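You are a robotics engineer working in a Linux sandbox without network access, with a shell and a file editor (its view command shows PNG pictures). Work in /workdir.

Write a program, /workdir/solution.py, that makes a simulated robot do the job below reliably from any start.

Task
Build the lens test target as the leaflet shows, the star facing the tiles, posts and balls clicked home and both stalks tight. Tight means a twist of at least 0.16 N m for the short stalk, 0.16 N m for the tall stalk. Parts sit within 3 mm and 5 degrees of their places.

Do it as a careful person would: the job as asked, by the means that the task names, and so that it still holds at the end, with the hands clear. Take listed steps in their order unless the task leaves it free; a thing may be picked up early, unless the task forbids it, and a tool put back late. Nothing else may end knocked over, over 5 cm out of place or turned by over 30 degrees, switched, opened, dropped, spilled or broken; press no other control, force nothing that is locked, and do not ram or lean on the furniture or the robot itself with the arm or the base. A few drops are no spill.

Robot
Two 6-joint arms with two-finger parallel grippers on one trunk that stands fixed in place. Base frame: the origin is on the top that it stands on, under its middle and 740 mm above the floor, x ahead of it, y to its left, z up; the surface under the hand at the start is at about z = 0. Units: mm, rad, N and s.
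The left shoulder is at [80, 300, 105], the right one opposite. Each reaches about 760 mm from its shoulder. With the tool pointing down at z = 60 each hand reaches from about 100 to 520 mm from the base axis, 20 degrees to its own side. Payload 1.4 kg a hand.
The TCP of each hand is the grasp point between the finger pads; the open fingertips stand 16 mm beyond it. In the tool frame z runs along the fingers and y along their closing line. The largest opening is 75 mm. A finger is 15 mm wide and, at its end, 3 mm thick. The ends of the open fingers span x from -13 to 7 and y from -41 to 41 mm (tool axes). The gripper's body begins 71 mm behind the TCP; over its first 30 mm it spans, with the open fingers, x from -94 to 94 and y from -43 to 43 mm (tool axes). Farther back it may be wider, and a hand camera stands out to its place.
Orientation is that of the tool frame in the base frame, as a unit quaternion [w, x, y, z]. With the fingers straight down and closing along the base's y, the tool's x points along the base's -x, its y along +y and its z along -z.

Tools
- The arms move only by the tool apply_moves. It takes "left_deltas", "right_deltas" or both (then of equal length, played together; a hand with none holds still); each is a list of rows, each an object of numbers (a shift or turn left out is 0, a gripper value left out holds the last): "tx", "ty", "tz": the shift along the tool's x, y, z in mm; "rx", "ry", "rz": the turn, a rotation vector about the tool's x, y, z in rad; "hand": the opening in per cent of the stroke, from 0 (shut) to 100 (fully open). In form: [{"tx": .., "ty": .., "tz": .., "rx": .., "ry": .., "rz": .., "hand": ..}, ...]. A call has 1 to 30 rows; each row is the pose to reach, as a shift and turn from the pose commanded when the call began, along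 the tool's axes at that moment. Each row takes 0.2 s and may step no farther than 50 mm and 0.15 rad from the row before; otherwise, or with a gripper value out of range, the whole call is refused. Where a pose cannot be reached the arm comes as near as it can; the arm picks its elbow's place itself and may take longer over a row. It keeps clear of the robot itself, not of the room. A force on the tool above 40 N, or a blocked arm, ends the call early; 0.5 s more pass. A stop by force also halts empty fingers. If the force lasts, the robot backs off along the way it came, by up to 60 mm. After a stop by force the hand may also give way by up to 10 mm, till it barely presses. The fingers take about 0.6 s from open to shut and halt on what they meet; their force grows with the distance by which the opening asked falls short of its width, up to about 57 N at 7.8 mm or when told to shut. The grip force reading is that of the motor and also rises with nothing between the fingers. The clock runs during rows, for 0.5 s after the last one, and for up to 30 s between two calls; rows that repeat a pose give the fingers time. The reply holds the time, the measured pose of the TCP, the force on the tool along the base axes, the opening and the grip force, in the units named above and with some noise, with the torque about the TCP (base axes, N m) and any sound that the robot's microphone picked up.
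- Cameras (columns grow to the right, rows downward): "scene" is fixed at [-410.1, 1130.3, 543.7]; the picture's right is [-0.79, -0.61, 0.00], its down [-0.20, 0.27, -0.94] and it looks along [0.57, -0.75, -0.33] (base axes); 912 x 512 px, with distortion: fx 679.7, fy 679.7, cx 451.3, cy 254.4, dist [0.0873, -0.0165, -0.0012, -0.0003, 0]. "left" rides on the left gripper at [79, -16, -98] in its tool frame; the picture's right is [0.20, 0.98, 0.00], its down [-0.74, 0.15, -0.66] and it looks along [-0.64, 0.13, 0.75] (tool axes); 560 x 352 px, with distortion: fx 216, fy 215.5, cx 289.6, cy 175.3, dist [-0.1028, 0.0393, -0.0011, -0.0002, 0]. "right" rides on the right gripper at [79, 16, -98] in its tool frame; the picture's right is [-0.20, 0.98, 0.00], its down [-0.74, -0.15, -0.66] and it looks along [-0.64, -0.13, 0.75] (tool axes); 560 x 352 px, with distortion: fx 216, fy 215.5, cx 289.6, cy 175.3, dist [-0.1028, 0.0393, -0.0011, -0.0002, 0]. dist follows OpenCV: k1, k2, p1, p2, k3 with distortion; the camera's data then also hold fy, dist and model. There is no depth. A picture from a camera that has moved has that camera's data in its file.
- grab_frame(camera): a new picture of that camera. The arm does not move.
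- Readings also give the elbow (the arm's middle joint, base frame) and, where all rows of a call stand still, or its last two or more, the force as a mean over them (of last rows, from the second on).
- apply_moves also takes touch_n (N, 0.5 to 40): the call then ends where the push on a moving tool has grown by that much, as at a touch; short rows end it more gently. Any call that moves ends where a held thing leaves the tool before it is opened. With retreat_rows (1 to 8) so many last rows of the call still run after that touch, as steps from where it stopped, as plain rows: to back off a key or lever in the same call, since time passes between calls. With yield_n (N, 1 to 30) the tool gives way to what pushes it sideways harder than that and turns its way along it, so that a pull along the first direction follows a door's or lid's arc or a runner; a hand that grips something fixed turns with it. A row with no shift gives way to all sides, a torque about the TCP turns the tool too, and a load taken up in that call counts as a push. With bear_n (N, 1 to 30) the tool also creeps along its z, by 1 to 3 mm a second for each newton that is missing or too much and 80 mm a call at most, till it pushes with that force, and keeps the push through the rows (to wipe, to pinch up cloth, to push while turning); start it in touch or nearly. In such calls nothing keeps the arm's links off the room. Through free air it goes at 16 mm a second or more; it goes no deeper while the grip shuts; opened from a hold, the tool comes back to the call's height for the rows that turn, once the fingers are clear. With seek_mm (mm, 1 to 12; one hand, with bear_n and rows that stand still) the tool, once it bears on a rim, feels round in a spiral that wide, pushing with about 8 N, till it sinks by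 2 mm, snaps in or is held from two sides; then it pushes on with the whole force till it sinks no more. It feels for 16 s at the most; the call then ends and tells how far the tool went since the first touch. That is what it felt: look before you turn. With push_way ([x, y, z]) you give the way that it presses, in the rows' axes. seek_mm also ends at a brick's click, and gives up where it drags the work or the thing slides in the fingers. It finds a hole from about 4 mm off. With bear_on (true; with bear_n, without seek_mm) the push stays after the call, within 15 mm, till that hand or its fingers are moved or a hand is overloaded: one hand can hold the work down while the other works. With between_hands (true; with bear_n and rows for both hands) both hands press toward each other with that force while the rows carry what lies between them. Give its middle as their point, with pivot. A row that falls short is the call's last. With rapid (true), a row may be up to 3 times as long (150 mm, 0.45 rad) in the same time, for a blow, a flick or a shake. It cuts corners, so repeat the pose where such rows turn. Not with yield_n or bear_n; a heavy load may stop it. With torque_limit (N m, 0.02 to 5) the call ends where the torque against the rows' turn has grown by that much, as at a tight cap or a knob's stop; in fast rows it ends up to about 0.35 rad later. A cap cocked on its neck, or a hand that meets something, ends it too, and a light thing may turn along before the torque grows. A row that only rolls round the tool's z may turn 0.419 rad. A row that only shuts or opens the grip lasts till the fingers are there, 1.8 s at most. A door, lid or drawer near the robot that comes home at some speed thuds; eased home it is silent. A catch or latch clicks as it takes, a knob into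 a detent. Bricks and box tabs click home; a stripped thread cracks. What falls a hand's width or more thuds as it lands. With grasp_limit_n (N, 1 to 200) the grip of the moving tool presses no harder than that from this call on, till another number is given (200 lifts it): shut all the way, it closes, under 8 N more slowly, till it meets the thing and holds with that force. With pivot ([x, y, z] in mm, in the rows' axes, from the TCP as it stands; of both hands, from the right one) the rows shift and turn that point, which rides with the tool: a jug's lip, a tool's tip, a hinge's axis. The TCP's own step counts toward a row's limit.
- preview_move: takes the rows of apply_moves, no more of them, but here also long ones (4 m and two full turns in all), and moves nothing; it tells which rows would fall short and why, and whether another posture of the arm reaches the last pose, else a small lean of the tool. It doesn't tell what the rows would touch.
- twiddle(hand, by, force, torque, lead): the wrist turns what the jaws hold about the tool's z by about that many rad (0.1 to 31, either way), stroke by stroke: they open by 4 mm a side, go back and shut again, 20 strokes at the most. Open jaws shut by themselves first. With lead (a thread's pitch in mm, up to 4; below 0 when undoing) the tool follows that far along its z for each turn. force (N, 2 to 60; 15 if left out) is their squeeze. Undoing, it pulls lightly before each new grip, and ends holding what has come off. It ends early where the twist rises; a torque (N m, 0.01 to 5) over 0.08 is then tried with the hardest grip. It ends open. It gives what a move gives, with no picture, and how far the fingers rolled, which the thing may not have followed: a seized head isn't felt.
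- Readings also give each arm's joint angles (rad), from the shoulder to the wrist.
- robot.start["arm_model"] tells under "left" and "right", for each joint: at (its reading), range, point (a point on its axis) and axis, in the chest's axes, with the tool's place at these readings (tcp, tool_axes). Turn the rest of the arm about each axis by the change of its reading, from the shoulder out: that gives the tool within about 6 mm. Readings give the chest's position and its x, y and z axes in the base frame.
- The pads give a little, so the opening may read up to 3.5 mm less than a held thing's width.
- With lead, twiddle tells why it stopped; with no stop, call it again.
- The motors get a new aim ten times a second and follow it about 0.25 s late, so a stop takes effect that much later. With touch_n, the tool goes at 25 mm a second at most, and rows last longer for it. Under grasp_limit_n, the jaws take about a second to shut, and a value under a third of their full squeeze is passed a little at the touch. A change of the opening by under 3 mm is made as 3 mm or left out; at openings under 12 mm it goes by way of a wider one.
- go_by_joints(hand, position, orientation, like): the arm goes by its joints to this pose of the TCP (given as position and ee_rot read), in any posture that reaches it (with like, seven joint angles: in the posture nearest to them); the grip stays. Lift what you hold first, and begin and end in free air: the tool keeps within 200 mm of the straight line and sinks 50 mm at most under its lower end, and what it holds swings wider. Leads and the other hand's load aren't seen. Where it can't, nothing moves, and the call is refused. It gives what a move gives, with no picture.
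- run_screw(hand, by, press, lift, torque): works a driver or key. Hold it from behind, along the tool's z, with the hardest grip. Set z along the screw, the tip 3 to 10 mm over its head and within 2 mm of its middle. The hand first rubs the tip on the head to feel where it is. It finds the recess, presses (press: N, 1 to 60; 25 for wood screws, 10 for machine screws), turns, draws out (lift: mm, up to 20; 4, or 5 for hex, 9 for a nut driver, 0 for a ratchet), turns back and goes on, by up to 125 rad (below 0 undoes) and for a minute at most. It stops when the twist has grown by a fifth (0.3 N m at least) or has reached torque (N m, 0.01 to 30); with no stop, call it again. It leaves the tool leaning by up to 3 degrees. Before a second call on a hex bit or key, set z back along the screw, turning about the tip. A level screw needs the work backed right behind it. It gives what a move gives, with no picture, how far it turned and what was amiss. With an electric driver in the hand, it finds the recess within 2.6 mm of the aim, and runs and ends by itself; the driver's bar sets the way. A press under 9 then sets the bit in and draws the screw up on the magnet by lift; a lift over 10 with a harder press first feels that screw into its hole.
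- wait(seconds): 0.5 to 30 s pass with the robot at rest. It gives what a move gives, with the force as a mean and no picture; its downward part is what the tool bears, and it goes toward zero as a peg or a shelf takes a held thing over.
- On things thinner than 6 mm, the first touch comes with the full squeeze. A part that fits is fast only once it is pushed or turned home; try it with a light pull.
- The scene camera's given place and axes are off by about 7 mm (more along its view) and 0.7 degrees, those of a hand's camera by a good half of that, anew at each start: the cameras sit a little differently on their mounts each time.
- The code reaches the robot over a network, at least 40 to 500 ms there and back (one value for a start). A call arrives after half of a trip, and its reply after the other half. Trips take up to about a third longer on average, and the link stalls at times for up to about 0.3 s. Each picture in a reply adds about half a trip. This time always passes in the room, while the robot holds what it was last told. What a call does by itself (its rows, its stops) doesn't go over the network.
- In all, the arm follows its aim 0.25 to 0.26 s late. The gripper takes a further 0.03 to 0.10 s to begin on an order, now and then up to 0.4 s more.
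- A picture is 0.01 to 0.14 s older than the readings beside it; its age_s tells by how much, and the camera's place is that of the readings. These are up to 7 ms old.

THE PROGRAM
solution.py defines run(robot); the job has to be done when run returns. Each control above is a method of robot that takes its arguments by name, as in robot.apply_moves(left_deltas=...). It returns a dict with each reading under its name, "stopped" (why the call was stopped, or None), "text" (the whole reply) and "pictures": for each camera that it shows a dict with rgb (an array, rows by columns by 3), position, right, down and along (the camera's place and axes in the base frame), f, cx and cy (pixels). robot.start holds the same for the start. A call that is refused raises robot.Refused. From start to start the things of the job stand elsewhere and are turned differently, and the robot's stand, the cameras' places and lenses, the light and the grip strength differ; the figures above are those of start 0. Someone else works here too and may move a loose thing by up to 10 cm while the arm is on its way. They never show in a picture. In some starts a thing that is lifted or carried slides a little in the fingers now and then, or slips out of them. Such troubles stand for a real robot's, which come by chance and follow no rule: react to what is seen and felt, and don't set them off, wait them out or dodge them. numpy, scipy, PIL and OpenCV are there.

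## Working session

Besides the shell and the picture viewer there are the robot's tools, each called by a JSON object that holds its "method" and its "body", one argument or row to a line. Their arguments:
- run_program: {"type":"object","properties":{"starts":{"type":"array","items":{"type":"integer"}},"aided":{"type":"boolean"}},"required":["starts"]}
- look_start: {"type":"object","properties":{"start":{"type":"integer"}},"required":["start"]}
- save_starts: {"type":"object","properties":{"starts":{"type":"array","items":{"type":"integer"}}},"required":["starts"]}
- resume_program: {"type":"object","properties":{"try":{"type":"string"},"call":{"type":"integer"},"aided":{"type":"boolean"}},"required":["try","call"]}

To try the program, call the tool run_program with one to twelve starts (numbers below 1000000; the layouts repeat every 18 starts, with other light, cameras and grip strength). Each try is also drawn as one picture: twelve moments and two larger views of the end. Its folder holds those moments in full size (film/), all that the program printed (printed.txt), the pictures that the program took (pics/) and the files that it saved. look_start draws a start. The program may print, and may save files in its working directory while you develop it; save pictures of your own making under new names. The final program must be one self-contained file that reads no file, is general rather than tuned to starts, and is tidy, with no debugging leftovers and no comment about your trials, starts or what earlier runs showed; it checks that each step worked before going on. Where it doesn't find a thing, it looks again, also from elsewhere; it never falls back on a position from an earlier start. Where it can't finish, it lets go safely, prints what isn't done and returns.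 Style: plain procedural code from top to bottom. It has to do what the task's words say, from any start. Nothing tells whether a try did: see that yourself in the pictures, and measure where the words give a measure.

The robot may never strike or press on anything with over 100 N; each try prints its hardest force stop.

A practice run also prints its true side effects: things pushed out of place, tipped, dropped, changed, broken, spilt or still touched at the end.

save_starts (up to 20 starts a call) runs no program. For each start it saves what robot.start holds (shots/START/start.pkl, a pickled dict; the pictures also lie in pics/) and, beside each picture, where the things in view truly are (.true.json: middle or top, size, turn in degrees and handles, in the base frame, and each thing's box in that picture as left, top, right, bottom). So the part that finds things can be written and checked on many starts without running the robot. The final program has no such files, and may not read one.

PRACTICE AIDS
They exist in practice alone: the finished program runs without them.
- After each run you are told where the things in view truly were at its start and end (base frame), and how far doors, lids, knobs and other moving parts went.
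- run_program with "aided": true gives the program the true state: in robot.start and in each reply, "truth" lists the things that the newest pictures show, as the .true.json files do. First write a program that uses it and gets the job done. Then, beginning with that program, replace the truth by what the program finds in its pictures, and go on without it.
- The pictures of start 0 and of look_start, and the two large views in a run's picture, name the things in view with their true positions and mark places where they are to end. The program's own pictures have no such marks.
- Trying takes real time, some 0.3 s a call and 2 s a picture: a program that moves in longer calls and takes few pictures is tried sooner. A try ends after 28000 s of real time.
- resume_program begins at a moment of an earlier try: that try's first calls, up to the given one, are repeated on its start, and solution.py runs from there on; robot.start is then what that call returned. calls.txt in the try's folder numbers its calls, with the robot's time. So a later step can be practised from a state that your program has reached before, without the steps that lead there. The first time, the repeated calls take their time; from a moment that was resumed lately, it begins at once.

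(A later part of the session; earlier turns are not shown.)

```bash
sed -n 1,420p /workdir/solution.py
```

```text
"""Builds the lens test target: tiles, posts, star chart, rail, ramp, stalks and balls, in the leaflet's order.

Poses are 4x4 matrices, lengths are in mm and angles in rad. The hand cameras fit edge models of the
parts; the target base serves as the gauge against which the soft arms' readings are corrected.
"""
import contextlib
import functools
import itertools
from types import SimpleNamespace as Record

import cv2
import numpy as np
from scipy.spatial import ConvexHull
from scipy.spatial.distance import cdist
from scipy.spatial.transform import Rotation

DEG = np.pi / 180
EX, EY, EZ = np.eye(3)
SIDE = {"left": 1, "right": -1}
OTHER = {"left": "right", "right": "left"}


class Failed(Exception):
    """A step did not work; the text says why."""


class NoWay(Failed):
    """An arm has no clear way to a pose, or was held up on it."""


# ---------------------------------------------------------------- poses

def unit(v):
    return v / (np.linalg.norm(v, axis=-1, keepdims=True) + 1e-12)


def turn(rotvec):
    """Rotation matrices of rotation vectors."""
    rotvec = np.asarray(rotvec, float)
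    return Rotation.from_rotvec(rotvec.reshape(-1, 3)).as_matrix().reshape(rotvec.shape[:-1] + (3, 3))


def pose(place=(0, 0, 0), rot=np.eye(3)):
    place = np.asarray(place, float)
    out = np.zeros(np.broadcast_shapes(place.shape[:-1], rot.shape[:-2]) + (4, 4))
    out[..., :3, :3], out[..., :3, 3], out[..., 3, 3] = rot, place, 1
    return out


def spin(axis, angle):
    """Poses turned about an axis through the origin."""
    return pose(rot=turn(np.multiply.outer(angle, axis)))


def inverse(at):
    rot = np.swapaxes(at[..., :3, :3], -1, -2)
    return pose(-(rot @ at[..., :3, 3:])[..., 0], rot)


def carry(at, points):
    """Points given in the frame of a pose, in the outer frame."""
    points = np.asarray(points, float)
    shift = at[..., :3, 3] if points.ndim == 1 else at[..., None, :3, 3]
    return points @ np.swapaxes(at[..., :3, :3], -1, -2) + shift


def nudge(at, step):
    """A pose shifted by step[:3] and turned about its own origin by step[3:], both in outer axes."""
    step = np.asarray(step, float)
    return pose(at[..., :3, 3] + step[..., :3], turn(step[..., 3:]) @ at[..., :3, :3])


def gap(goal, at):
    """The step that nudges one pose onto another."""
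    rot = goal[..., :3, :3] @ np.swapaxes(at[..., :3, :3], -1, -2)
    rotvec = Rotation.from_matrix(rot.reshape(-1, 3, 3)).as_rotvec().reshape(rot.shape[:-2] + (3,))
    return np.concatenate([goal[..., :3, 3] - at[..., :3, 3], rotvec], -1)


def shifted(at, shift):
    return pose(shift) @ at


def swing(start, end):
    """The smallest rotation that takes one direction to another."""
    axis = np.cross(unit(start), unit(end))
    angle = np.arctan2(np.linalg.norm(axis, axis=-1), (unit(start) * unit(end)).sum(-1))
    return turn(unit(axis) * angle[..., None])


def tilt(at):
    return np.arccos(np.clip(at[..., 2, 2], -1, 1))


# ---------------------------------------------------------------- arm kinematics

JOINT_LOW = np.array([-2.58, -1.535, 0.035, -1.535, -1.535, -2.059])
JOINT_HIGH = np.array([2.58, 2.059, 3.054, 1.535, 1.535, 2.059])
WRIST_TO_TCP = np.array([44.0, 0.0, 166.3])
DOWN = np.diag([-1.0, 1.0, -1.0])


def arm_foot(hand):
    return np.array([60.0, 300.0 * SIDE[hand], 0.0])


def arm_chain(hand, joints):
    """Tool pose, and a point and the axis of each joint."""
    yaw, pitch = joints[..., :1], np.cumsum(joints[..., 1:4], -1)[..., None]
    out, across = np.cos(yaw) * EX + np.sin(yaw) * EY, np.cos(yaw) * EY - np.sin(yaw) * EX
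    along = np.sin(pitch) * out[..., None, :] + np.cos(pitch) * EZ
    above = np.sin(pitch) * EZ - np.cos(pitch) * out[..., None, :]
    foot = arm_foot(hand) + 105 * EZ + 0 * out
    shoulder = foot + 20 * out
    elbow = shoulder + 264 * along[..., 0, :]
    knuckle = elbow + 245 * along[..., 1, :] + 60 * above[..., 1, :]
    wrist = knuckle + 74 * along[..., 2, :]
    rot = np.stack([above[..., 2, :], across, -along[..., 2, :]], -1)
    rot = rot @ turn(joints[..., 4:5] * EX) @ turn(joints[..., 5:] * EZ) @ DOWN
    points = np.stack([foot, shoulder, elbow, knuckle, wrist, wrist], -2)
    axes = np.stack([EZ + 0 * out, across, across, across, above[..., 2, :], -rot[..., 2]], -2)
    return pose(wrist + rot @ WRIST_TO_TCP, rot), points, axes


def arm_solve(hand, tool):
    """Joints for tool poses, and how far they keep from their ends (below 0: out of reach)."""
    wrist = carry(tool, -WRIST_TO_TCP) - arm_foot(hand) - 105 * EZ
    yaw = np.arctan2(wrist[..., 1], wrist[..., 0])
    rot = turn(-yaw[..., None] * EZ) @ tool[..., :3, :3] @ DOWN
    pitch = np.arctan2(rot[..., 0, 2], rot[..., 2, 2])
    out = np.hypot(wrist[..., 0], wrist[..., 1]) - 20 + 74 * np.sin(pitch)
    up = wrist[..., 2] + 74 * np.cos(pitch)
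    fore = np.hypot(245, 60)
    stretch = (out ** 2 + up ** 2 - 264 ** 2 - fore ** 2) / (2 * 264 * fore)
    bend = np.arccos(np.clip(stretch, -1, 1))
    shoulder = np.arctan2(out, up) - np.arctan2(fore * np.sin(bend), 264 + fore * np.cos(bend))
    elbow = bend + np.arctan2(60, 245)
    joints = np.stack([yaw, shoulder, elbow, (pitch - shoulder - elbow) % (2 * np.pi) - np.pi,
                       np.arcsin(np.clip(-rot[..., 1, 2], -1, 1)), np.arctan2(rot[..., 1, 0], rot[..., 1, 1])], -1)
    margin = np.minimum(joints - JOINT_LOW, JOINT_HIGH - joints).min(-1)
    return joints, np.minimum(margin, np.minimum(0.4 * (bend - 0.3), 0.5 * (1.35 - np.abs(joints[..., 4]))))


def read_joints(hand, reply):
    angle, side = reply[hand + "_joint angles"], SIDE[hand]
    coarse = np.array([-side * angle[0], angle[1], angle[3], angle[4], side * (angle[5] - np.pi / 2), side * angle[6]])
    tool = arm_chain(hand, coarse)[0]
    tool[:3, 3] = reply[hand + "_position"]
    fine = arm_solve(hand, tool)[0]
    return fine if np.abs(fine - coarse).max() < 0.01 else coarse


# The readings' errors: offset of the arm's foot (6), of the joints (6) and of the gripper (6),
# sag of each joint under its load (6) and play of the first joint (1).
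FAULT_SPREAD = np.r_[8, 8, 3, np.array([0.5, 1, 1, 1, 0.8, 0.8, 2, 2, 2.5]) * DEG, 1.5, 1.5, 1.5,
                     np.array([0.4, 0.4, 0.4, 0.01, 0.1, 0.15, 0.6, 0.7, 0.01, 0.12]) * DEG]


def joint_loads(hand, joints):
    """Rough gravity torques on the joints in N m."""
    tool, points, axes = arm_chain(hand, joints)
    centres = np.concatenate([(points[..., 1:4, :] + points[..., 2:5, :]) / 2,
                              carry(tool, [[-44, 0, -160], [-30, 0, -90]])], -2)
    weights = np.triu(np.ones((6, 5)), -1) * np.array([1.5, 1.0, 0.45, 0.4, 0.7]) * 9.81e-3
    lever = weights @ centres - weights.sum(1)[:, None] * points
    return (np.cross(lever, -EZ) * axes).sum(-1)


def joint_faults(arm, joints, play):
    return arm.fault[6:12] + arm.fault[18:24] * joint_loads(arm.name, joints) + arm.fault[24] * play * np.eye(6)[0]


def mounts(arm):
    """The corrections of the arm's foot (outer frame) and of its gripper (tool frame)."""
    foot = pose(arm_foot(arm.name))
    return nudge(foot, arm.fault[:6]) @ inverse(foot), nudge(np.eye(4), arm.fault[12:18])


def true_tool(arm, joints, play=0.0):
    """Where the tool truly is at these joint readings."""
    foot, gripper = mounts(arm)
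    return foot @ arm_chain(arm.name, joints + joint_faults(arm, joints, play))[0] @ gripper


def joints_for(arm, tool, play=0.0):
    """The joint readings that truly give these tool poses, and their margin."""
    foot, gripper = mounts(arm)
    joints, margin = arm_solve(arm.name, inverse(foot) @ tool @ inverse(gripper))
    joints = joints - joint_faults(arm, joints, play)
    return joints, np.minimum(margin, np.minimum(joints - JOINT_LOW, JOINT_HIGH - joints).min(-1))


def fault_slopes(arm, joints, play, point):
    """How the true pose at a point on the hand changes with each of the faults."""
    tool, points, axes = arm_chain(arm.name, joints + joint_faults(arm, joints, play))

    def hinge(origin, axis):
        return np.hstack([np.cross(axis, point - origin), axis])

    def slide(axis):
        return np.hstack([axis, 0 * axis])

    own, rows = tool[:3, :3].T, hinge(points, axes)
    return np.vstack([slide(np.eye(3)), hinge(arm_foot(arm.name), np.eye(3)), rows, slide(own), hinge(tool[:3, 3], own),
                      rows * joint_loads(arm.name, joints)[:, None], rows[:1] * play]).T


# ---------------------------------------------------------------- solids and their edges

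FLAT = 1000.0


def edge_points(start, end, first, second, sharp, spacing):
    """Rows of point, direction, the two faces' normals and sharpness along an edge."""
    length = np.linalg.norm(end - start)
    count = max(1, int(round(length / spacing)))
    inset = min(0.5, (1.0 + 0.5 * spacing) / length) if count > 1 else 0.5
    points = start + np.linspace(inset, 1 - inset, count)[:, None] * (end - start)
    return np.hstack([points, np.tile(np.r_[unit(np.cross(first, second)), first, second, sharp], (count, 1))])


def solid(corners, bevel=0.0, spacing=2.5, shade=0, colour=None):
    """A convex solid: the hull of the corners, grown by the bevel's radius.

    Edge points lie spacing apart (None: it has none). shade is 1 where the picture is known to be brighter
    beyond its outline."""
    corners = np.asarray(corners, float)
    hull = ConvexHull(corners)
    planes, face = np.unique(hull.equations.round(5) + 0.0, axis=0, return_inverse=True)
    edges = [np.zeros((0, 13))]
    for i, j in itertools.product(range(len(face)), range(3)) if spacing else ():
        first, second = planes[face[i], :3], planes[face[hull.neighbors[i, j]], :3]
        if face[i] < face[hull.neighbors[i, j]] and first @ second < 0.99999:
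            start, end = corners[np.delete(hull.simplices[i], j)]
            edges.append(edge_points(start, end, first, second, first @ second < 0.6, spacing))
    return Record(planes=planes - [0, 0, 0, bevel], edges=np.vstack(edges), bevel=bevel, shade=shade, colour=colour,
                  corners=corners, low=corners.min(0) - bevel, high=corners.max(0) + bevel, ball=False)


def block(x, y, z, bevel=0.0, **more):
    return solid(list(itertools.product(*[(low + bevel, high - bevel) for low, high in (x, y, z)])), bevel, **more)


def prism(section, half_width, **more):
    """A solid with the same section in x and z all along y."""
    return solid([(x, y, z) for y in (-half_width, half_width) for x, z in section], **more)


def ring(radius, z, centre=(0, 0), count=32):
    angle = np.arange(count) * 2 * np.pi / count
    return np.c_[centre[0] + radius * np.cos(angle), centre[1] + radius * np.sin(angle), np.full(count, z)]


def drum(profile, centre=(0, 0), bevel=0.0, **more):
    """A turned solid about z from pairs of height and radius."""
    heights = np.clip([z for z, _ in profile], profile[0][0] + bevel, profile[-1][0] - bevel)
    count = 32 if profile[0][1] > 5 else 16
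    return solid(np.vstack([ring(radius - bevel, z, centre, count) for z, (_, radius) in zip(heights, profile)]), bevel, **more)


def globe(centre, radius, colour=None):
    return Record(planes=None, edges=np.zeros((0, 13)), bevel=radius, shade=0, colour=colour,
                  corners=centre[None], low=centre - radius, high=centre + radius, ball=True)


def moved(piece, shift):
    """A copy of a solid that lies a shift away."""
    planes = None if piece.ball else np.c_[piece.planes[:, :3], piece.planes[:, 3] - piece.planes[:, :3] @ shift]
    return Record(**dict(vars(piece), planes=planes, edges=piece.edges + np.r_[shift, np.zeros(10)], corners=piece.corners + shift,
                         low=piece.low + shift, high=piece.high + shift))


def rim(corners, depth, spacing=4.0, shade=-1):
    """The edge of a hollow in a face; the corners run anticlockwise."""
    corners = np.asarray(corners, float)
    normal = unit(np.cross(corners[1] - corners[0], corners[2] - corners[1]))
    edges = [edge_points(a, b, normal, unit(np.cross(normal, b - a)), 1, spacing)
             for a, b in zip(corners, np.roll(corners, -1, 0)) if np.linalg.norm(b - a) > 1.3]
    return Record(edges=np.vstack(edges), bevel=0.0, shade=shade, depth=depth)


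def mark(corners, shade, spacing=3.0):
    """The edge of a bright (1) or dark (-1) patch on a face."""
    return rim(corners, FLAT, spacing, shade)


def oblong(x, y, z, length, width):
    return np.array([[x + i * length / 2, y + j * width / 2, z] for i, j in ((1, -1), (1, 1), (-1, 1), (-1, -1))])


def shape(solids, rims=(), round_z=False, silhouette=False):
    """A rigid thing made of solids. round_z: it looks the same however it is turned about its z.
    silhouette: only its outermost edges show."""
    pieces = list(solids) + list(rims)
    counts = [len(piece.edges) for piece in pieces]
    edges = np.vstack([piece.edges for piece in pieces])
    low, high = np.min([s.low for s in solids], 0), np.max([s.high for s in solids], 0)
    return Record(solids=list(solids), rims=list(rims), point=edges[:, :3], way=edges[:, 3:6], first=edges[:, 6:9], second=edges[:, 9:12],
                  sharp=edges[:, 12] > 0, bevel=np.repeat([piece.bevel for piece in pieces], counts),
                  shade=np.repeat([piece.shade for piece in pieces], counts),
                  depth=np.repeat([getattr(piece, "depth", 0.0) for piece in pieces], counts),
                  low=low, high=high, centre=(low + high) / 2, radius=np.linalg.norm(high - low) / 2,
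                  round_z=round_z, silhouette=silhouette)


def ball_edge(ball, eye, at):
    """The line that an eye sees round a ball; at is the pose of its shape.
    The rim of a mirror ball on the bare table does not show from afar; the horizon that it mirrors does."""
    middle, sight = ball.corners[0], eye - ball.corners[0]
    if ball.colour == "mirror" and carry(at, middle)[2] < 23 and np.linalg.norm(sight) > 200:
        rays, normals = ring(1, -0.05, count=56) @ at[:3, :3], 0
        for _ in range(2):
            normals = unit(unit(sight - ball.bevel * normals) + rays)
        return middle + ball.bevel * normals
    sine = min(ball.bevel / np.linalg.norm(sight), 0.99)
    return middle + ball.bevel * ring(np.sqrt(1 - sine ** 2), sine, count=56) @ swing(EZ, sight + 1e-6).T


def outline(form, at, camera, focal):
    """The edges of a shape that face a camera, in the shape's frame: points, directions, shades, and which are its contour."""
    eye = carry(inverse(at), camera)
    sight = eye - form.point
    distance = np.linalg.norm(sight, axis=1)
    sight = sight / distance[:, None]
    first, second = (form.first * sight).sum(1), (form.second * sight).sum(1)
    contour = (first > 0) != (second > 0)
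    keep = contour | ((np.minimum(first, second) > 0.15) & form.sharp)
    wall = second * form.depth * focal / distance
    keep = np.where(form.depth > 0, (first > 0.1) & ((wall < -0.4) | (wall > 1.8)), keep)
    keep = np.where(form.depth == FLAT, first > 0.3, keep)
    way = (form.way * np.where(first > 0, 1, -1)[:, None])[keep]
    outward = np.where(contour[keep, None], unit(np.cross(way, sight[keep])), unit(form.first + form.second)[keep])
    shade = np.where(contour | (form.depth > 0), form.shade, 0)
    parts = [(form.point[keep] + form.bevel[keep, None] * outward, way, shade[keep], (contour & (form.depth == 0))[keep])]
    for points in (ball_edge(ball, eye, at) for ball in form.solids if ball.ball):
        parts.append((points, unit(np.roll(points, -1, 0) - np.roll(points, 1, 0)), np.zeros(56), np.ones(56, bool)))
    return [np.concatenate(column) for column in zip(*parts)]


def screened(form, eye, points, grow):
    """Which points a shape, grown by so much, hides from an eye; all in the shape's frame."""
    rays = points - eye
    lengths = (rays * rays).sum(1)

    def passes(centre, radius):
        nearest = eye + rays * np.clip(rays @ (centre - eye) / lengths, 0, 1)[:, None]
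        return ((nearest - centre) ** 2).sum(1) < radius ** 2

    hidden = np.zeros(len(points), bool)
    near = np.flatnonzero(passes(form.centre, form.radius + abs(grow)))
    for piece in form.solids if len(near) else ():
        if piece.ball:
            hidden |= passes(piece.corners[0], piece.bevel + grow)
            continue
        slope = rays[near] @ piece.planes[:, :3].T
        cut = (grow - piece.planes[:, 3] - piece.planes[:, :3] @ eye) / np.where(np.abs(slope) < 1e-9, 1e-9, slope)
        enter, leave = np.where(slope <= -1e-9, cut, 0).max(1), np.where(slope > -1e-9, cut, 1).min(1)
        hidden[near] |= np.maximum(enter, 0) < np.minimum(leave, 1)
    return hidden


# ---------------------------------------------------------------- the gripper

def camera_mount(hand):
    side = SIDE[hand]
    along = unit(np.array([-0.643, 0.1335 * side, 0.7542]))
    right = unit(np.cross(along, EZ))
    return pose([78.6, -16.3 * side, -98], np.array([right, np.cross(along, right), along]).T)


BLADE = [(6, -0.2, 15), (6, 2.7, 15), (-7.4, -0.2, 13.9), (-7.4, 2.7, 13.9), (6, -0.2, -11.8), (6, 7.5, -11.8),
         (6, 3.3, -61.9), (6, 7.5, -61.9), (-74.4, 3.7, -61.9), (-74.4, 7.7, -61.9)]
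WEDGE = [(6, 7.5, -11.8), (6, 5.5, -11.8), (-14, 1.8, -11.8), (6, 25.2, -54.1), (-50, 24.2, -54.1)]


@functools.lru_cache(maxsize=None)
def fingers_at(hand, tenths):
    solids = [block((-85, -5), (-45, 45), (-90, -70), spacing=None)]
    for side in (1, -1):
        carriage = side == SIDE[hand]
        z, y = (-64, 22.5) if carriage else (-61.9, 25.1)
        pieces = [BLADE, WEDGE + [(6, y, z), (6, 4.3, z), (-62, 3.8, z), (-62, 25.1, z)]]
        if carriage:
            pieces.append(list(itertools.product((6.5, -40), (-35.4, y), (z, -70))))
        solids += [solid((np.array(corners) + tenths / 20 * EY) * [1, side, 1], shade=1) for corners in pieces]
    for piece in solids:
        piece.edges[:, 12] = 0
    return shape(solids, silhouette=True)


def fingers(hand, width):
    """The fingers' shape in the tool frame at an opening."""
    return fingers_at(hand, round(10 * width))


# ---------------------------------------------------------------- the parts and their seats on the base

BASE_TOP, MAT_TOP, POCKET = 28.0, 8.0, 7.0
TILE_ROWS = (("black", "grey", "white"), ("yellow", "purple", "teal"), ("blue", "green", "red"))
TILE_PLACES = {colour: (18 - 46 * row, 46 * column - 46) for row, colours in enumerate(TILE_ROWS)
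               for column, colour in enumerate(colours)}
SOCKETS = {"right": (80, -85), "left": (80, 85)}
STUDS = {"short": (-68, 112.6), "tall": (5, 112.6)}
STALK_HEIGHTS = {"short": 45.0, "tall": 80.0}
RAMP_PLACE = (-35, -114)
FOOT_WIDTH, THREAD_LEAD_IN, TIGHT = 25.6, 6.5, 0.16
SOCKET_HEIGHT, STUD_HEIGHT, POST_HEIGHT, GROOVE_FOOT, BALL_MIDDLE = 12.0, 10.0, 118.0, 14.0, 26.4

# Mean and spread of brightness, redness, blueness and roughness (see tints).
COLOURS = {
    "mat": ((0, 0, 0, 0), (0.35, 0.025, 0.03, 0.03)),
    "table": ((-0.1, 0.14, -0.19, 0), (0.35, 0.035, 0.045, 0.03)),
    "white": ((0.18, -0.04, 0.11, 0.02), (0.2, 0.04, 0.05, 0.06)),
    "grey": ((-0.45, -0.04, 0.13, 0.02), (0.25, 0.04, 0.06, 0.05)),
    "black": ((-1.4, -0.02, 0.09, 0.08), (0.45, 0.08, 0.13, 0.12)),
    "yellow": ((-0.15, 0.13, -1.4, 0.02), (0.4, 0.08, 0.35, 0.08)),
    "purple": ((-0.9, 0.62, 0.82, 0.04), (0.4, 0.2, 0.25, 0.1)),
    "teal": ((-0.25, -1.15, 0.19, 0.03), (0.4, 0.35, 0.15, 0.1)),
    "blue": ((-0.85, -0.33, 0.85, 0.04), (0.4, 0.18, 0.25, 0.1)),
    "green": ((-0.35, -0.78, -0.53, 0.03), (0.4, 0.25, 0.2, 0.1)),
```

```bash
sed -n 420,850p /workdir/solution.py
```

```text
    "green": ((-0.35, -0.78, -0.53, 0.03), (0.4, 0.25, 0.2, 0.1)),
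    "red": ((-1.1, 1.08, 0.05, 0.04), (0.4, 0.25, 0.18, 0.1)),
    "orange": ((-0.45, 0.59, -0.55, 0.03), (0.35, 0.1, 0.2, 0.08)),
    "walnut": ((-0.85, 0.28, -0.35, 0.03), (0.35, 0.08, 0.12, 0.06)),
    "brass": ((-0.5, 0.23, -0.95, 0.08), (0.45, 0.08, 0.3, 0.08)),
    "steel": ((-0.5, 0, 0.02, 0.06), (0.3, 0.04, 0.05, 0.06)),
    "mirror": ((-0.38, 0.01, 0.03, 0.11), (0.35, 0.06, 0.1, 0.04)),
    "scale": ((0.12, -0.03, 0.09, 0.07), (0.35, 0.05, 0.07, 0.08)),
    "print": ((-0.35, -0.02, 0.08, 0.09), (0.3, 0.03, 0.04, 0.07)),
}

BASE = shape([block((-100, 100), (-150, 150), (-16.3, 0), 0.4, spacing=6, shade=1)]
             + [block((x - 12.3, x + 12.3), (y - 14.4, y + 14.4), (0, SOCKET_HEIGHT), 0.5, spacing=4) for x, y in SOCKETS.values()]
             + [drum([(0, 2.9), (STUD_HEIGHT, 2.9)], place) for place in STUDS.values()],
             [rim(oblong(x, y, 0, 29.4, 29.4), POCKET) for x, y in TILE_PLACES.values()]
             + [rim(oblong(*RAMP_PLACE, 0, 101.3, 37.3), POCKET)]
             + [rim(oblong(x, y, SOCKET_HEIGHT, 16.9, 21), SOCKET_HEIGHT) for x, y in SOCKETS.values()])
MAT = shape([block((-185, 135), (-420, 420), (-BASE_TOP, MAT_TOP - BASE_TOP), spacing=8)])
LEAFLET = shape([solid([(x + 0.28 * z, y, z - BASE_TOP) for x in (143, 260) for y in (-205, 205) for z in (0, 285)], spacing=500)])
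# The parts lie within so many mm of the mat's middle. Other things may lie beyond that.
WORKPLACE = 570
OUTSKIRTS = shape([block((-200, 400), y, (-BASE_TOP, 60), spacing=5000) for y in ((-1200, -WORKPLACE), (WORKPLACE, 1200))])
TABLE = shape([block((-2000, 2000), (-2000, 2000), (-500, 0), spacing=5000)])
HOLDER_PLACES = {"right post": (40, -265), "left post": (40, -200), "star chart": (102, -270)}
HOLDERS = shape([block((x - a, x + a), (y - b, y + b), (MAT.high[2], MAT.high[2] + height), 0.4)
                 for (x, y), (a, b, height) in zip(HOLDER_PLACES.values(), [(14, 15.5, 11.5)] * 2 + [(7.5, 87.5, 14)])])

TILES = {colour: shape([block((-13.95, 13.95), (-13.95, 13.95), (0, 17.9), 0.8, colour=colour)]) for colour in TILE_PLACES}
POST = shape([block(x, (-9.9, 9.9), (0, POST_HEIGHT), 0.4, spacing=4, colour="steel") for x in ((2.65, 8), (-8, -2.65))]
             + [block((-3, 3), (-4.8, 4.8), (0, POST_HEIGHT - 0.1), spacing=8, colour="steel"),
                drum([(POST_HEIGHT - 1, 3), (129.3, 3), (130.8, 1.8)])])
# The chart's face as it is seen, from its middle, and the black patches on it: the star's spokes and the broader bars.
FACE = pose((-2, 0, 51), np.array([-EY, EZ, -EX]).T)
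INK = ([carry(spin(EZ, -spoke * 15 * DEG), np.array([(9.5, 0, 0), (9.42, -1.24, 0), (43.5, -5.73, 0), (43.9, 0, 0)]))
        for spoke in range(24)]
       + [oblong(x, y, 0, 20.7, width) for x in (-56.25, 56.25)
          for y, width in ((39, 4.9), (27.7, 4.9), (16.8, 3.9), (7.8, 3.9), (-0.7, 2.9), (-7.5, 2.9))])
CHART = shape([block((-2, 2), (-79, 79), (0, 102), 0.4, spacing=3, colour="print")], [mark(carry(FACE, patch), -1, 6) for patch in INK])
RAIL = shape([block((-10, 10), (-100, 100), (0, 12), 0.5, spacing=3, colour="orange")],
             [rim(ring(3.7, 12, (0, y), 16), 12) for y in (-85, 85)])
SLOPE = pose((0, 0, 43.2), turn(-np.arctan(0.503) * EY))
RAMP = shape([prism([(-49.9, 0), (49.9, 0), (49.9, 68.2), (-49.9, 18)], 18.05, spacing=3),
              prism([(-49, 0), (49, 0), (49, 45), (-49, 2)], 17.8, spacing=None, colour="walnut"),
              prism([(-49, 18), (-47, 15), (49, 63), (49, 67)], 15, spacing=None, colour="scale")],
             [mark(carry(SLOPE, oblong(0.5, 0, 0.4, 109.3, 32.6)), 1)]
             + [mark(carry(SLOPE, oblong(0.5 + 25.05 * line, -7, 0.4, 1.25, 14)), -1) for line in range(-2, 3)])
STALKS = {kind: shape([drum([(0, 12.8), (14, 12.8)], bevel=0.5, colour=colour), drum([(13, 6.45), (top, 6.45)], colour=colour),
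                       drum([(top - 1, 3), (top + 7.7, 3), (top + 8.9, 2)])], round_z=True)
          for (kind, top), colour in zip(STALK_HEIGHTS.items(), ("brass", "black"))}
BALLS = {colour: shape([globe(BALL_MIDDLE * EZ, 18.95, colour), drum([(0, 9), (14, 9)], colour="black")], round_z=True)
         for colour in ("mirror", "grey")}


def new_part(kind, name, form, seat, rests, turns):
    """seat: its pose on the base. rests: the tilts (rotation vectors in degrees) in which it can lie.
    turns: in how many ways about z it fits its seat."""
    return Record(kind=kind, name=name, form=form, seat=pose(seat), rests=pose(rot=turn(np.array(rests) * DEG)), turns=turns,
                  at=None, last=None, hint=None, lost=False, shunned=[], placed=False, fast=False)


def new_parts():
    """The parts in the order of the leaflet."""
    upright, over_x, over_y = (0, 0, 0), (90, 0, 0), (0, 90, 0)
    parts = [new_part("tile", colour + " tile", TILES[colour], (x, y, -POCKET), [upright, over_x], 4)
             for colour, (x, y) in TILE_PLACES.items()]
    parts += [new_part("post", side + " post", POST, (x, y, 0), [upright, over_x, over_y], 2) for side, (x, y) in SOCKETS.items()]
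    x = SOCKETS["left"][0]
    parts += [new_part("chart", "star chart", CHART, (x, 0, GROOVE_FOOT), [upright], 1),
              new_part("rail", "rail", RAIL, (x, 0, POST_HEIGHT), [upright, over_y], 2),
              new_part("ramp", "ramp", RAMP, (*RAMP_PLACE, -POCKET), [upright, over_x, (-90, 0, 0)], 1)]
    parts += [new_part("stalk", kind + " stalk", STALKS[kind], (x, y, 0), [upright, (0, lying, 0)], 24)
              for (kind, (x, y)), lying in zip(STUDS.items(), (101.5, 95.5))]
    parts += [new_part("ball", colour + " ball", BALLS[colour], (*STUDS[kind], STALK_HEIGHTS[kind]), [(0, 77, 0), upright], 24)
              for colour, kind in zip(BALLS, STUDS)]
    return parts


# ---------------------------------------------------------------- fitting shapes to pictures

def make_view(picture):
    axes = np.array([picture["right"], picture["down"], picture["along"]]).T
    return Record(rgb=np.asarray(picture["rgb"], np.uint8), at=pose(picture["position"], Rotation.from_matrix(axes).as_matrix()),
                  lens=np.array([picture["f"], picture.get("fy", picture["f"]), picture["cx"], picture["cy"]], float),
                  bend=np.asarray(picture.get("dist", np.zeros(5)), float), screens=[])


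def pixels(view, flat):
    """Pixels of points on the camera's plane at distance 1."""
    k1, k2, p1, p2, k3 = view.bend
    x, y = flat[..., 0], flat[..., 1]
    square = x * x + y * y
    gain = 1 + square * (k1 + square * (k2 + square * k3)) + 2 * (p1 * y + p2 * x)
    return np.stack([x * gain + p2 * square, y * gain + p1 * square], -1) * view.lens[:2] + view.lens[2:]


def project(view, points, border=4):
    """Pixels of points, and which of them lie in the picture."""
    local = (points - view.at[:3, 3]) @ view.at[:3, :3]
    flat = np.clip(local[..., :2] / np.maximum(local[..., 2:], 1), -2, 2)
    spots = pixels(view, flat)
    size = np.array(view.rgb.shape[1::-1])
    return spots, (local[..., 2] > 15) & ((spots > border) & (spots < size - 1 - border)).all(-1)


def read_at(image, spots):
    """An image's values at any array of pixels."""
    flat = spots.reshape(-1, 2).astype(np.float32)
    padded = np.resize(flat, (len(flat) // 1024 + 1, 1024, 2)) if len(flat) else np.zeros((1, 1, 2), np.float32)
    values = cv2.remap(image, padded, None, cv2.INTER_LINEAR, borderMode=cv2.BORDER_REPLICATE)
    return values.reshape((-1,) + image.shape[2:])[:len(flat)].reshape(spots.shape[:-1] + image.shape[2:]).astype(np.float32)


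def unscreened(view, points, screens, grow=1.0):
    """Which points the camera sees past the screens (pairs of shape and pose)."""
    seen = np.ones(len(points), bool)
    for form, at in screens if len(points) else ():
        back = inverse(at)
        seen &= ~screened(form, carry(back, view.at[:3, 3]), carry(back, points), grow)
    return seen


def seen_edges(view, form, at, screens=()):
    """The edge points of a shape that a view should show, in the shape's frame."""
    eye = carry(inverse(at), view.at[:3, 3])
    points, ways, shades, contour = outline(form, at, view.at[:3, 3], view.lens[0])
    keep = np.flatnonzero(project(view, carry(at, points))[1])
    if len(form.solids) > 1 and len(keep):
        keep = keep[~screened(form, eye, eye + (points[keep] - eye) * (3 if form.silhouette else 1), -0.25)]
    keep = keep[unscreened(view, carry(at, points[keep]), view.screens + list(screens))]
    return points[keep], ways[keep], shades[keep], contour[keep]


def find_edges(view, points, ways, shades, reach):
    """Searches across each expected edge. Gives the normal of the plane through the camera and the edge found,
    scaled so that it measures pixels, and a weight for how clear that edge is."""
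    rot, focal = view.at[:3, :3], view.lens[0]
    local, ways = (points - view.at[:3, 3]) @ rot, ways @ rot
    flat = local[:, :2] / local[:, 2:]
    along = unit(ways[:, :2] - flat * ways[:, 2:])
    across = np.c_[-along[:, 1], along[:, 0]]
    offsets = np.arange(-reach - 1.5, reach + 1.51, 0.5)
    grid = across[:, None, None] * offsets[:, None, None] + along[:, None, None] * np.array([-1.2, 0, 1.2])[:, None]
    profile = read_at(view.rgb, pixels(view, flat[:, None, None] + grid / focal)).mean(2)
    slope = (profile[:, 4:] + profile[:, 3:-1] - profile[:, 1:-3] - profile[:, :-4]) / 2
    strength = np.where(shades[:, None] != 0, np.maximum(slope.mean(2) * shades[:, None], 0), np.sqrt((slope ** 2).mean(2)))
    middle, offsets = strength[:, 1:-1], offsets[3:-3]
    merit = ((middle >= strength[:, :-2]) & (middle > strength[:, 2:])) * np.sqrt(middle) * np.exp(-(offsets / reach) ** 2 / 1.3)
    best, index = merit.argmax(1), np.arange(len(points))
    before, peak, after = (strength[index, best + k] for k in range(3))
    found = offsets[best] + np.clip(0.25 * (before - after) / np.minimum(before - 2 * peak + after, -1e-6), -0.5, 0.5)
    normals = np.c_[across, -(across * flat).sum(1) - found / focal] * focal / local[:, 2:]
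    return normals @ rot.T, (merit.max(1) > 0) * np.clip((peak - 2.5) / 7, 0, 1)


def belief(shift, angle):
    """The information of a pose known to so many mm and degrees along the outer axes."""
    return np.diag(1 / np.r_[np.ones(3) * shift, np.ones(3) * angle * DEG] ** 2)


def carried_over(lever):
    """Turns a small step of a pose into the step at a point that lies a lever away."""
    return np.block([[np.eye(3), np.cross(lever, np.eye(3))], [np.zeros((3, 3)), np.eye(3)]])


EDGE_NOISE = 0.7


def fit_shape(form, at, views, reaches, prior, anchor=None, screens=(), slack=0.01):
    """Moves a shape until its edges meet those in the views, searching by each of the reaches (pixels) in turn.

    The prior ties its middle to the anchor (its first pose, if none is given); slack is how far each camera may lie off.
    The result holds the pose, the information won, the number of edge points in view and the share that was met."""
    anchor = at if anchor is None else anchor
    offsets = np.zeros((len(views), 3))
    result = Record(at=at, info=np.zeros((6, 6)), count=0, support=0.0)
    for reach in reaches:
        looks = []
        for view, offset in zip(views, offsets):
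            points, ways, shades, _ = seen_edges(view, form, shifted(at, offset), screens)
            if len(points) > 3:
                normals, weights = find_edges(view, carry(at, points) + offset, ways @ at[:3, :3].T, shades, reach)
                looks.append((points, normals, normals @ view.at[:3, 3], weights, offset))
        if not looks:
            return result
        if form.round_z:
            axis = np.r_[0, 0, 0, at[:3, 2]]
            anchor = pose(anchor[:3, 3], swing(at[:3, 2], anchor[:3, 2]) @ at[:3, :3])
        for _ in range(3):
            lever = carried_over(at[:3, :3] @ form.centre)
            tie = lever.T @ prior @ lever + (1e8 * np.outer(axis, axis) if form.round_z else 0)
            pull = lever.T @ prior @ gap(anchor @ pose(form.centre), at @ pose(form.centre))
            info, met, updates = 0, [], []
            for points, normals, levels, weights, offset in looks:
                levers = points @ at[:3, :3].T
                misses = ((levers + at[:3, 3] + offset) * normals).sum(1) - levels
                slopes = np.c_[normals, np.cross(levers, normals)]
                trusted = slopes.T * weights / (1 + (2.5 * misses / reach) ** 2) ** 2 / EDGE_NOISE ** 2
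                own, push = trusted @ slopes, -trusted @ misses
                give = np.linalg.inv(own[:3, :3] + np.eye(3) / slack ** 2)
                free = give @ (push[:3] - offset / slack ** 2)
                info, pull = info + own - own[:, :3] @ give @ own[:3], pull + push - own[:, :3] @ free
                met.extend(weights * np.exp(-(misses / 0.9) ** 2))
                updates.append((offset, free, give @ own[:3]))
            step = np.linalg.solve(info + tie, pull)
            at = nudge(at, step)
            for offset, free, coupling in updates:
                offset += free - coupling @ step
        result = Record(at=at, info=info, count=len(met), support=np.mean(met))
    return result


def fits(form, starts, views, reaches, prior, anchor=None, screens=()):
    """The best supported of the fits from several first poses."""
    results = [fit_shape(form, at, views, reaches, prior, anchor, screens) for at in starts]
    return max(results, key=lambda result: result.support)


# ---------------------------------------------------------------- calibrating the arms

def camera_pose(arm, joints, play):
    return true_tool(arm, joints, play) @ arm.mount


ARM_NOISE = np.linalg.inv(belief(0.4, 0.1))


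def calibrate(arm):
    """Finds the faults of an arm's readings that best explain its sightings of the base."""
    for _ in range(3):
        info, pull = np.diag(FAULT_SPREAD ** -2.0), -arm.fault / FAULT_SPREAD ** 2
        for sight in arm.sightings:
            camera = camera_pose(arm, sight.joints, sight.play)
            miss = gap(sight.base, camera @ sight.seen)
            lever = carried_over(sight.base[:3, 3] - camera[:3, 3])
            trust = np.linalg.inv(sight.noise + lever @ ARM_NOISE @ lever.T)
            trust = trust / (1 + miss @ trust @ miss / 40)
            slopes = fault_slopes(arm, sight.joints, sight.play, sight.base[:3, 3])
            info, pull = info + slopes.T @ trust @ slopes, pull + slopes.T @ trust @ miss
        arm.doubt = np.linalg.inv(info)
        arm.fault = arm.fault + arm.doubt @ pull


# ---------------------------------------------------------------- keeping clear

def finger_spheres():
    spheres = []
    for z in (14, 8, 1, -6, -13, -22, -32, -43, -54, -65):
        back, outer = 0.884 * z - 19.8, np.interp(z, (-54, -12, 15), (25.2, 7.5, 2.7))
        for x in np.linspace(6, back, 2 + int(-back / 14)):
            spheres += [(x, y, z, np.interp(z, (-50, 0), (3.5, 1))) for y in (0, outer)]
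    return np.array(spheres)


FINGER_SPHERES = finger_spheres()
BODY_SPHERES = np.array([(x, y, z, 11) for x in (-1, -22, -44, -66, -85) for y in (-36, -18, 0, 18, 36) for z in (-75,)]
                        + [(x, y, -90, 14) for x in (-14, -76) for y in (-32, 0, 32)]
                        + [(-44, 0, z, 36) for z in (-110, -140, -170)]
                        + [(x, 0, z, 15) for x, z in ((0, -130), (22, -125), (44, -118), (62, -112))], float)
PEDESTAL = shape([drum([(0, 45), (135, 45)]),
                  solid(np.vstack([oblong(0, 0, z, 84, 214) for z in (0, 8)] + [ring(45, 75, count=8)]), spacing=500)])
# The robot halts a hand that would, with its fingers fully open, reach into this zone round a pedestal.
KEEP_OFF = shape([globe(y * EY + 38 * EZ, 40) for y in np.linspace(-73, 73, 11)] + [globe(106 * EZ, 50)])
POLE = shape([drum([(0, 52), (75, 52)]), solid(np.vstack([ring(30, 70, count=8), ring(30, 900, (-120, 0), 8)]), spacing=500)])


def hand_spheres(hand, width, load=None):
    """Rows of centre and radius that cover the gripper and its load (a shape and its pose), in the tool frame."""
    finger = FINGER_SPHERES + [0, width / 2, 0, 0]
    spheres = [finger, finger * [1, -1, 1, 1], BODY_SPHERES, [(84, -16 * SIDE[hand], -105, 24)]]
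    return np.vstack(spheres + ([] if load is None else [part_spheres(*load)]))


def part_spheres(form, at):
    cells = np.unique(np.floor(form.point / 9 + 0.01), axis=0, return_index=True)[1]
    spheres = np.vstack([np.c_[form.point, form.bevel][cells]] + [np.r_[s.corners[0], s.bevel] for s in form.solids if s.ball])
    return np.c_[carry(at, spheres[:, :3]), spheres[:, 3]]


LINK_RADII = np.array([44, 44, 50, 46, 40, 36, 36, 36, 40, 36, 38])
# The robot halts an arm that comes about this near to the other one.
BERTH = 35.0


def link_centres(hand, joints):
    """The centres of spheres that cover the upper arm, the cranked forearm and the motor that stands out from the wrist."""
    _, points, axes = arm_chain(hand, joints)
    shoulder, elbow, knuckle, wrist = (points[..., index:index + 1, :] for index in range(1, 5))
    crank, shares = np.cross(unit(knuckle - elbow), axes[..., 2:3, :]), np.linspace(0.05, 1, 6)[:, None]
    return np.concatenate([shoulder + (elbow - shoulder) * [[0.5], [0.75], [1]],
                           elbow + (knuckle - elbow) * shares + 58 * crank * (1 - shares),
                           wrist + (knuckle - wrist) * [[0.5], [0]] + axes[..., 4:5, :] * [[35], [58]]], -2)


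def distances(form, points, far):
    """How far points in a shape's frame lie outside it, up to far."""
    result = np.full(len(points), float(far))
    near = np.flatnonzero(((points > form.low - far) & (points < form.high + far)).all(1))
    for piece in form.solids if len(near) else ():
        close = near[((points[near] > piece.low - far) & (points[near] < piece.high + far)).all(1)]
        if piece.ball:
            outside = np.linalg.norm(points[close] - piece.corners[0], axis=1) - piece.bevel
        else:
            outside = (points[close] @ piece.planes[:, :3].T + piece.planes[:, 3]).max(1)
        result[close] = np.minimum(result[close], outside)
    return result


def room(centres, radii, obstacles, enough=25):
    """The least gap between each set of spheres and the obstacles (pairs of shape and pose), up to enough."""
    flat, far = centres.reshape(-1, 3), enough + radii.max()
    least = np.full(len(flat), float(far))
    middle = (flat.min(0) + flat.max(0)) / 2
    spread = np.linalg.norm(flat.max(0) - middle)
    for form, at in obstacles:
        if np.linalg.norm(carry(at, form.centre) - middle) < spread + form.radius + far:
            least = np.minimum(least, distances(form, carry(inverse(at), flat), far))
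    return np.minimum((least.reshape(centres.shape[:-1]) - radii).min(-1), enough)


def arm_room(arm, joints, spheres, obstacles, enough=25):
    """The least gap that the arm and the spheres on its tool keep from the obstacles and from the upper arm."""
    tool, points, _ = arm_chain(arm.name, joints)
    upper = unit(points[..., 2:3, :] - points[..., 1:2, :])
    away = carry(tool, spheres[:, :3]) - points[..., 1:2, :]
    away -= upper * np.clip((away * upper).sum(-1, keepdims=True), 0, 264)
    own = (np.linalg.norm(away, axis=-1) - spheres[:, 3] - 45).min(-1)
    hand = room(carry(true_tool(arm, joints), spheres[:, :3]), spheres[:, 3], obstacles, enough)
    return np.minimum(np.minimum(own, hand), room(link_centres(arm.name, joints), LINK_RADII, obstacles, enough))


def tool_now(arm):
    return true_tool(arm, arm.joints, arm.play)


def held_pose(arm):
    return tool_now(arm) @ arm.grasp


def arm_shapes(arm, berth=0):
    """An arm as pairs of shape and pose: its links, then its gripper. All but the fingers is grown by the berth."""
    wrist = np.array([(-44, 0, -165, 44), (-44, 0, -115, 46), (0, 0, -128, 18), (35, 0, -122, 20), (84, -16 * SIDE[arm.name], -105, 30)])
    links = [globe(centre, radius + berth) for centre, radius in zip(link_centres(arm.name, arm.joints), LINK_RADII)]
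    gripper = fingers(arm.name, arm.width).solids + [globe(sphere[:3], sphere[3] + berth) for sphere in wrist]
    return [(shape(links), np.eye(4)), (shape(gripper), tool_now(arm))]


def loose_things(world, without=None):
    return [(part.form, part.at) for part in world.parts if part.at is not None and part is not without]


def obstacles_for(world, arm, without=None):
    other = world.arms[OTHER[arm.name]]
    load = [(other.load.form, held_pose(other))] if other.load and other.load is not without else []
    return world.floors + world.fixtures + loose_things(world, without) + load + arm_shapes(other)


# ---------------------------------------------------------------- moving

ROW_KEYS = ("tx", "ty", "tz", "rx", "ry", "rz")
STROKE = 75.0
PLAY = 0.002
LONGEST_LEAD = 75.0
# How far each joint's motor and its link give way, in rad for each N m.
MOTOR_GIVE = 1 / np.array([200, 380, 500, 12, 14, 12])
LINK_GIVE = np.array([0.08, 0.08, 0.09, 0.35, 0.6, 0.3]) * DEG
# Joints of the right arm (the left mirrors them) that keep it out of the way, and that hold its hand high over its side.
PARKED = np.array([-1.2, -0.6, 2.0, 1.2, 0.0, 0.0])
RAISED = np.array([0.1, -0.5, 1.8, 1.2, 0.0, 0.0])


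def mirrored(hand, joints):
    return joints * np.array([-SIDE[hand], 1, 1, 1, -SIDE[hand], -SIDE[hand]])


def take_up_play(arm, first_joint):
    arm.play = float(np.clip(arm.play + (first_joint - arm.joints[0]) / PLAY, -1, 1))


def note(world, reply):
    """Keeps the readings of a reply."""
    for arm in world.arms.values():
        joints = read_joints(arm.name, reply)
        take_up_play(arm, joints[0])
        arm.joints, arm.width, arm.force = joints, reply[arm.name + "_width"], np.array(reply[arm.name + "_force"])
    world.snaps += "snap" in reply.get("text", "")
    return reply


def send(world, arm, path, opening=None, start=None, **options):
    """One call that takes the arm through rows of joints. They count from its readings, unless a start is given."""
    local = inverse(arm_chain(arm.name, arm.joints if start is None else start)[0]) @ arm_chain(arm.name, np.asarray(path))[0]
    rows = [dict(zip(ROW_KEYS, step.tolist())) for step in gap(local, np.eye(4))]
    if opening is not None:
        rows = [dict(row, hand=float(np.clip(100 * opening / STROKE, 0, 100))) for row in rows]
    reply = note(world, world.robot.apply_moves(**{arm.name + "_deltas": rows}, **options))
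    arm.aim = arm.joints if reply["stopped"] else path[-1]
    for one in world.arms.values():
        if one.load and one.width < one.held_width / 2:
            part, one.load = one.load, None
            part.at, part.last = None, tool_now(one)[:3, 3]
            raise Failed(f"the {part.name} slipped out of the fingers")
    return reply


def glide(world, arm, goal, pace=14, opening=None, **options):
    """Takes the tool straight to a true pose."""
    start = tool_now(arm)
    step = gap(goal, start)
    count = int(max(np.linalg.norm(step[:3]) / pace, np.linalg.norm(step[3:]) / 0.08)) + 1
    tools = nudge(start, np.linspace(0, 1, count + 1)[1:, None] * step)
    swivel = joints_for(arm, goal, arm.play)[0][0] - arm.joints[0]
    joints, margin = joints_for(arm, tools, np.clip(arm.play + 4 * swivel / PLAY, -1, 1))
    if margin.min() < -0.02 or count > 30:
        raise Failed(f"the {arm.name} arm does not reach there")
    return send(world, arm, joints, opening, **options)


def settle(world, arm, goal, within):
    """Corrects the soft arm until the tool lies so near to a true pose, or till something is in its way."""
    for _ in range(5):
        miss = gap(goal, tool_now(arm))
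        if np.linalg.norm(miss * [1, 1, 0.5, 40, 40, 40]) < within or np.linalg.norm(arm.force) > 13:
            return
        glide(world, arm, nudge(tool_now(arm), 0.65 * miss))


def set_fingers(world, arm, opening):
    """Opens or shuts the fingers, and leaves the arm's aim as it is."""
    return send(world, arm, [arm.aim], opening, start=arm.aim)
```

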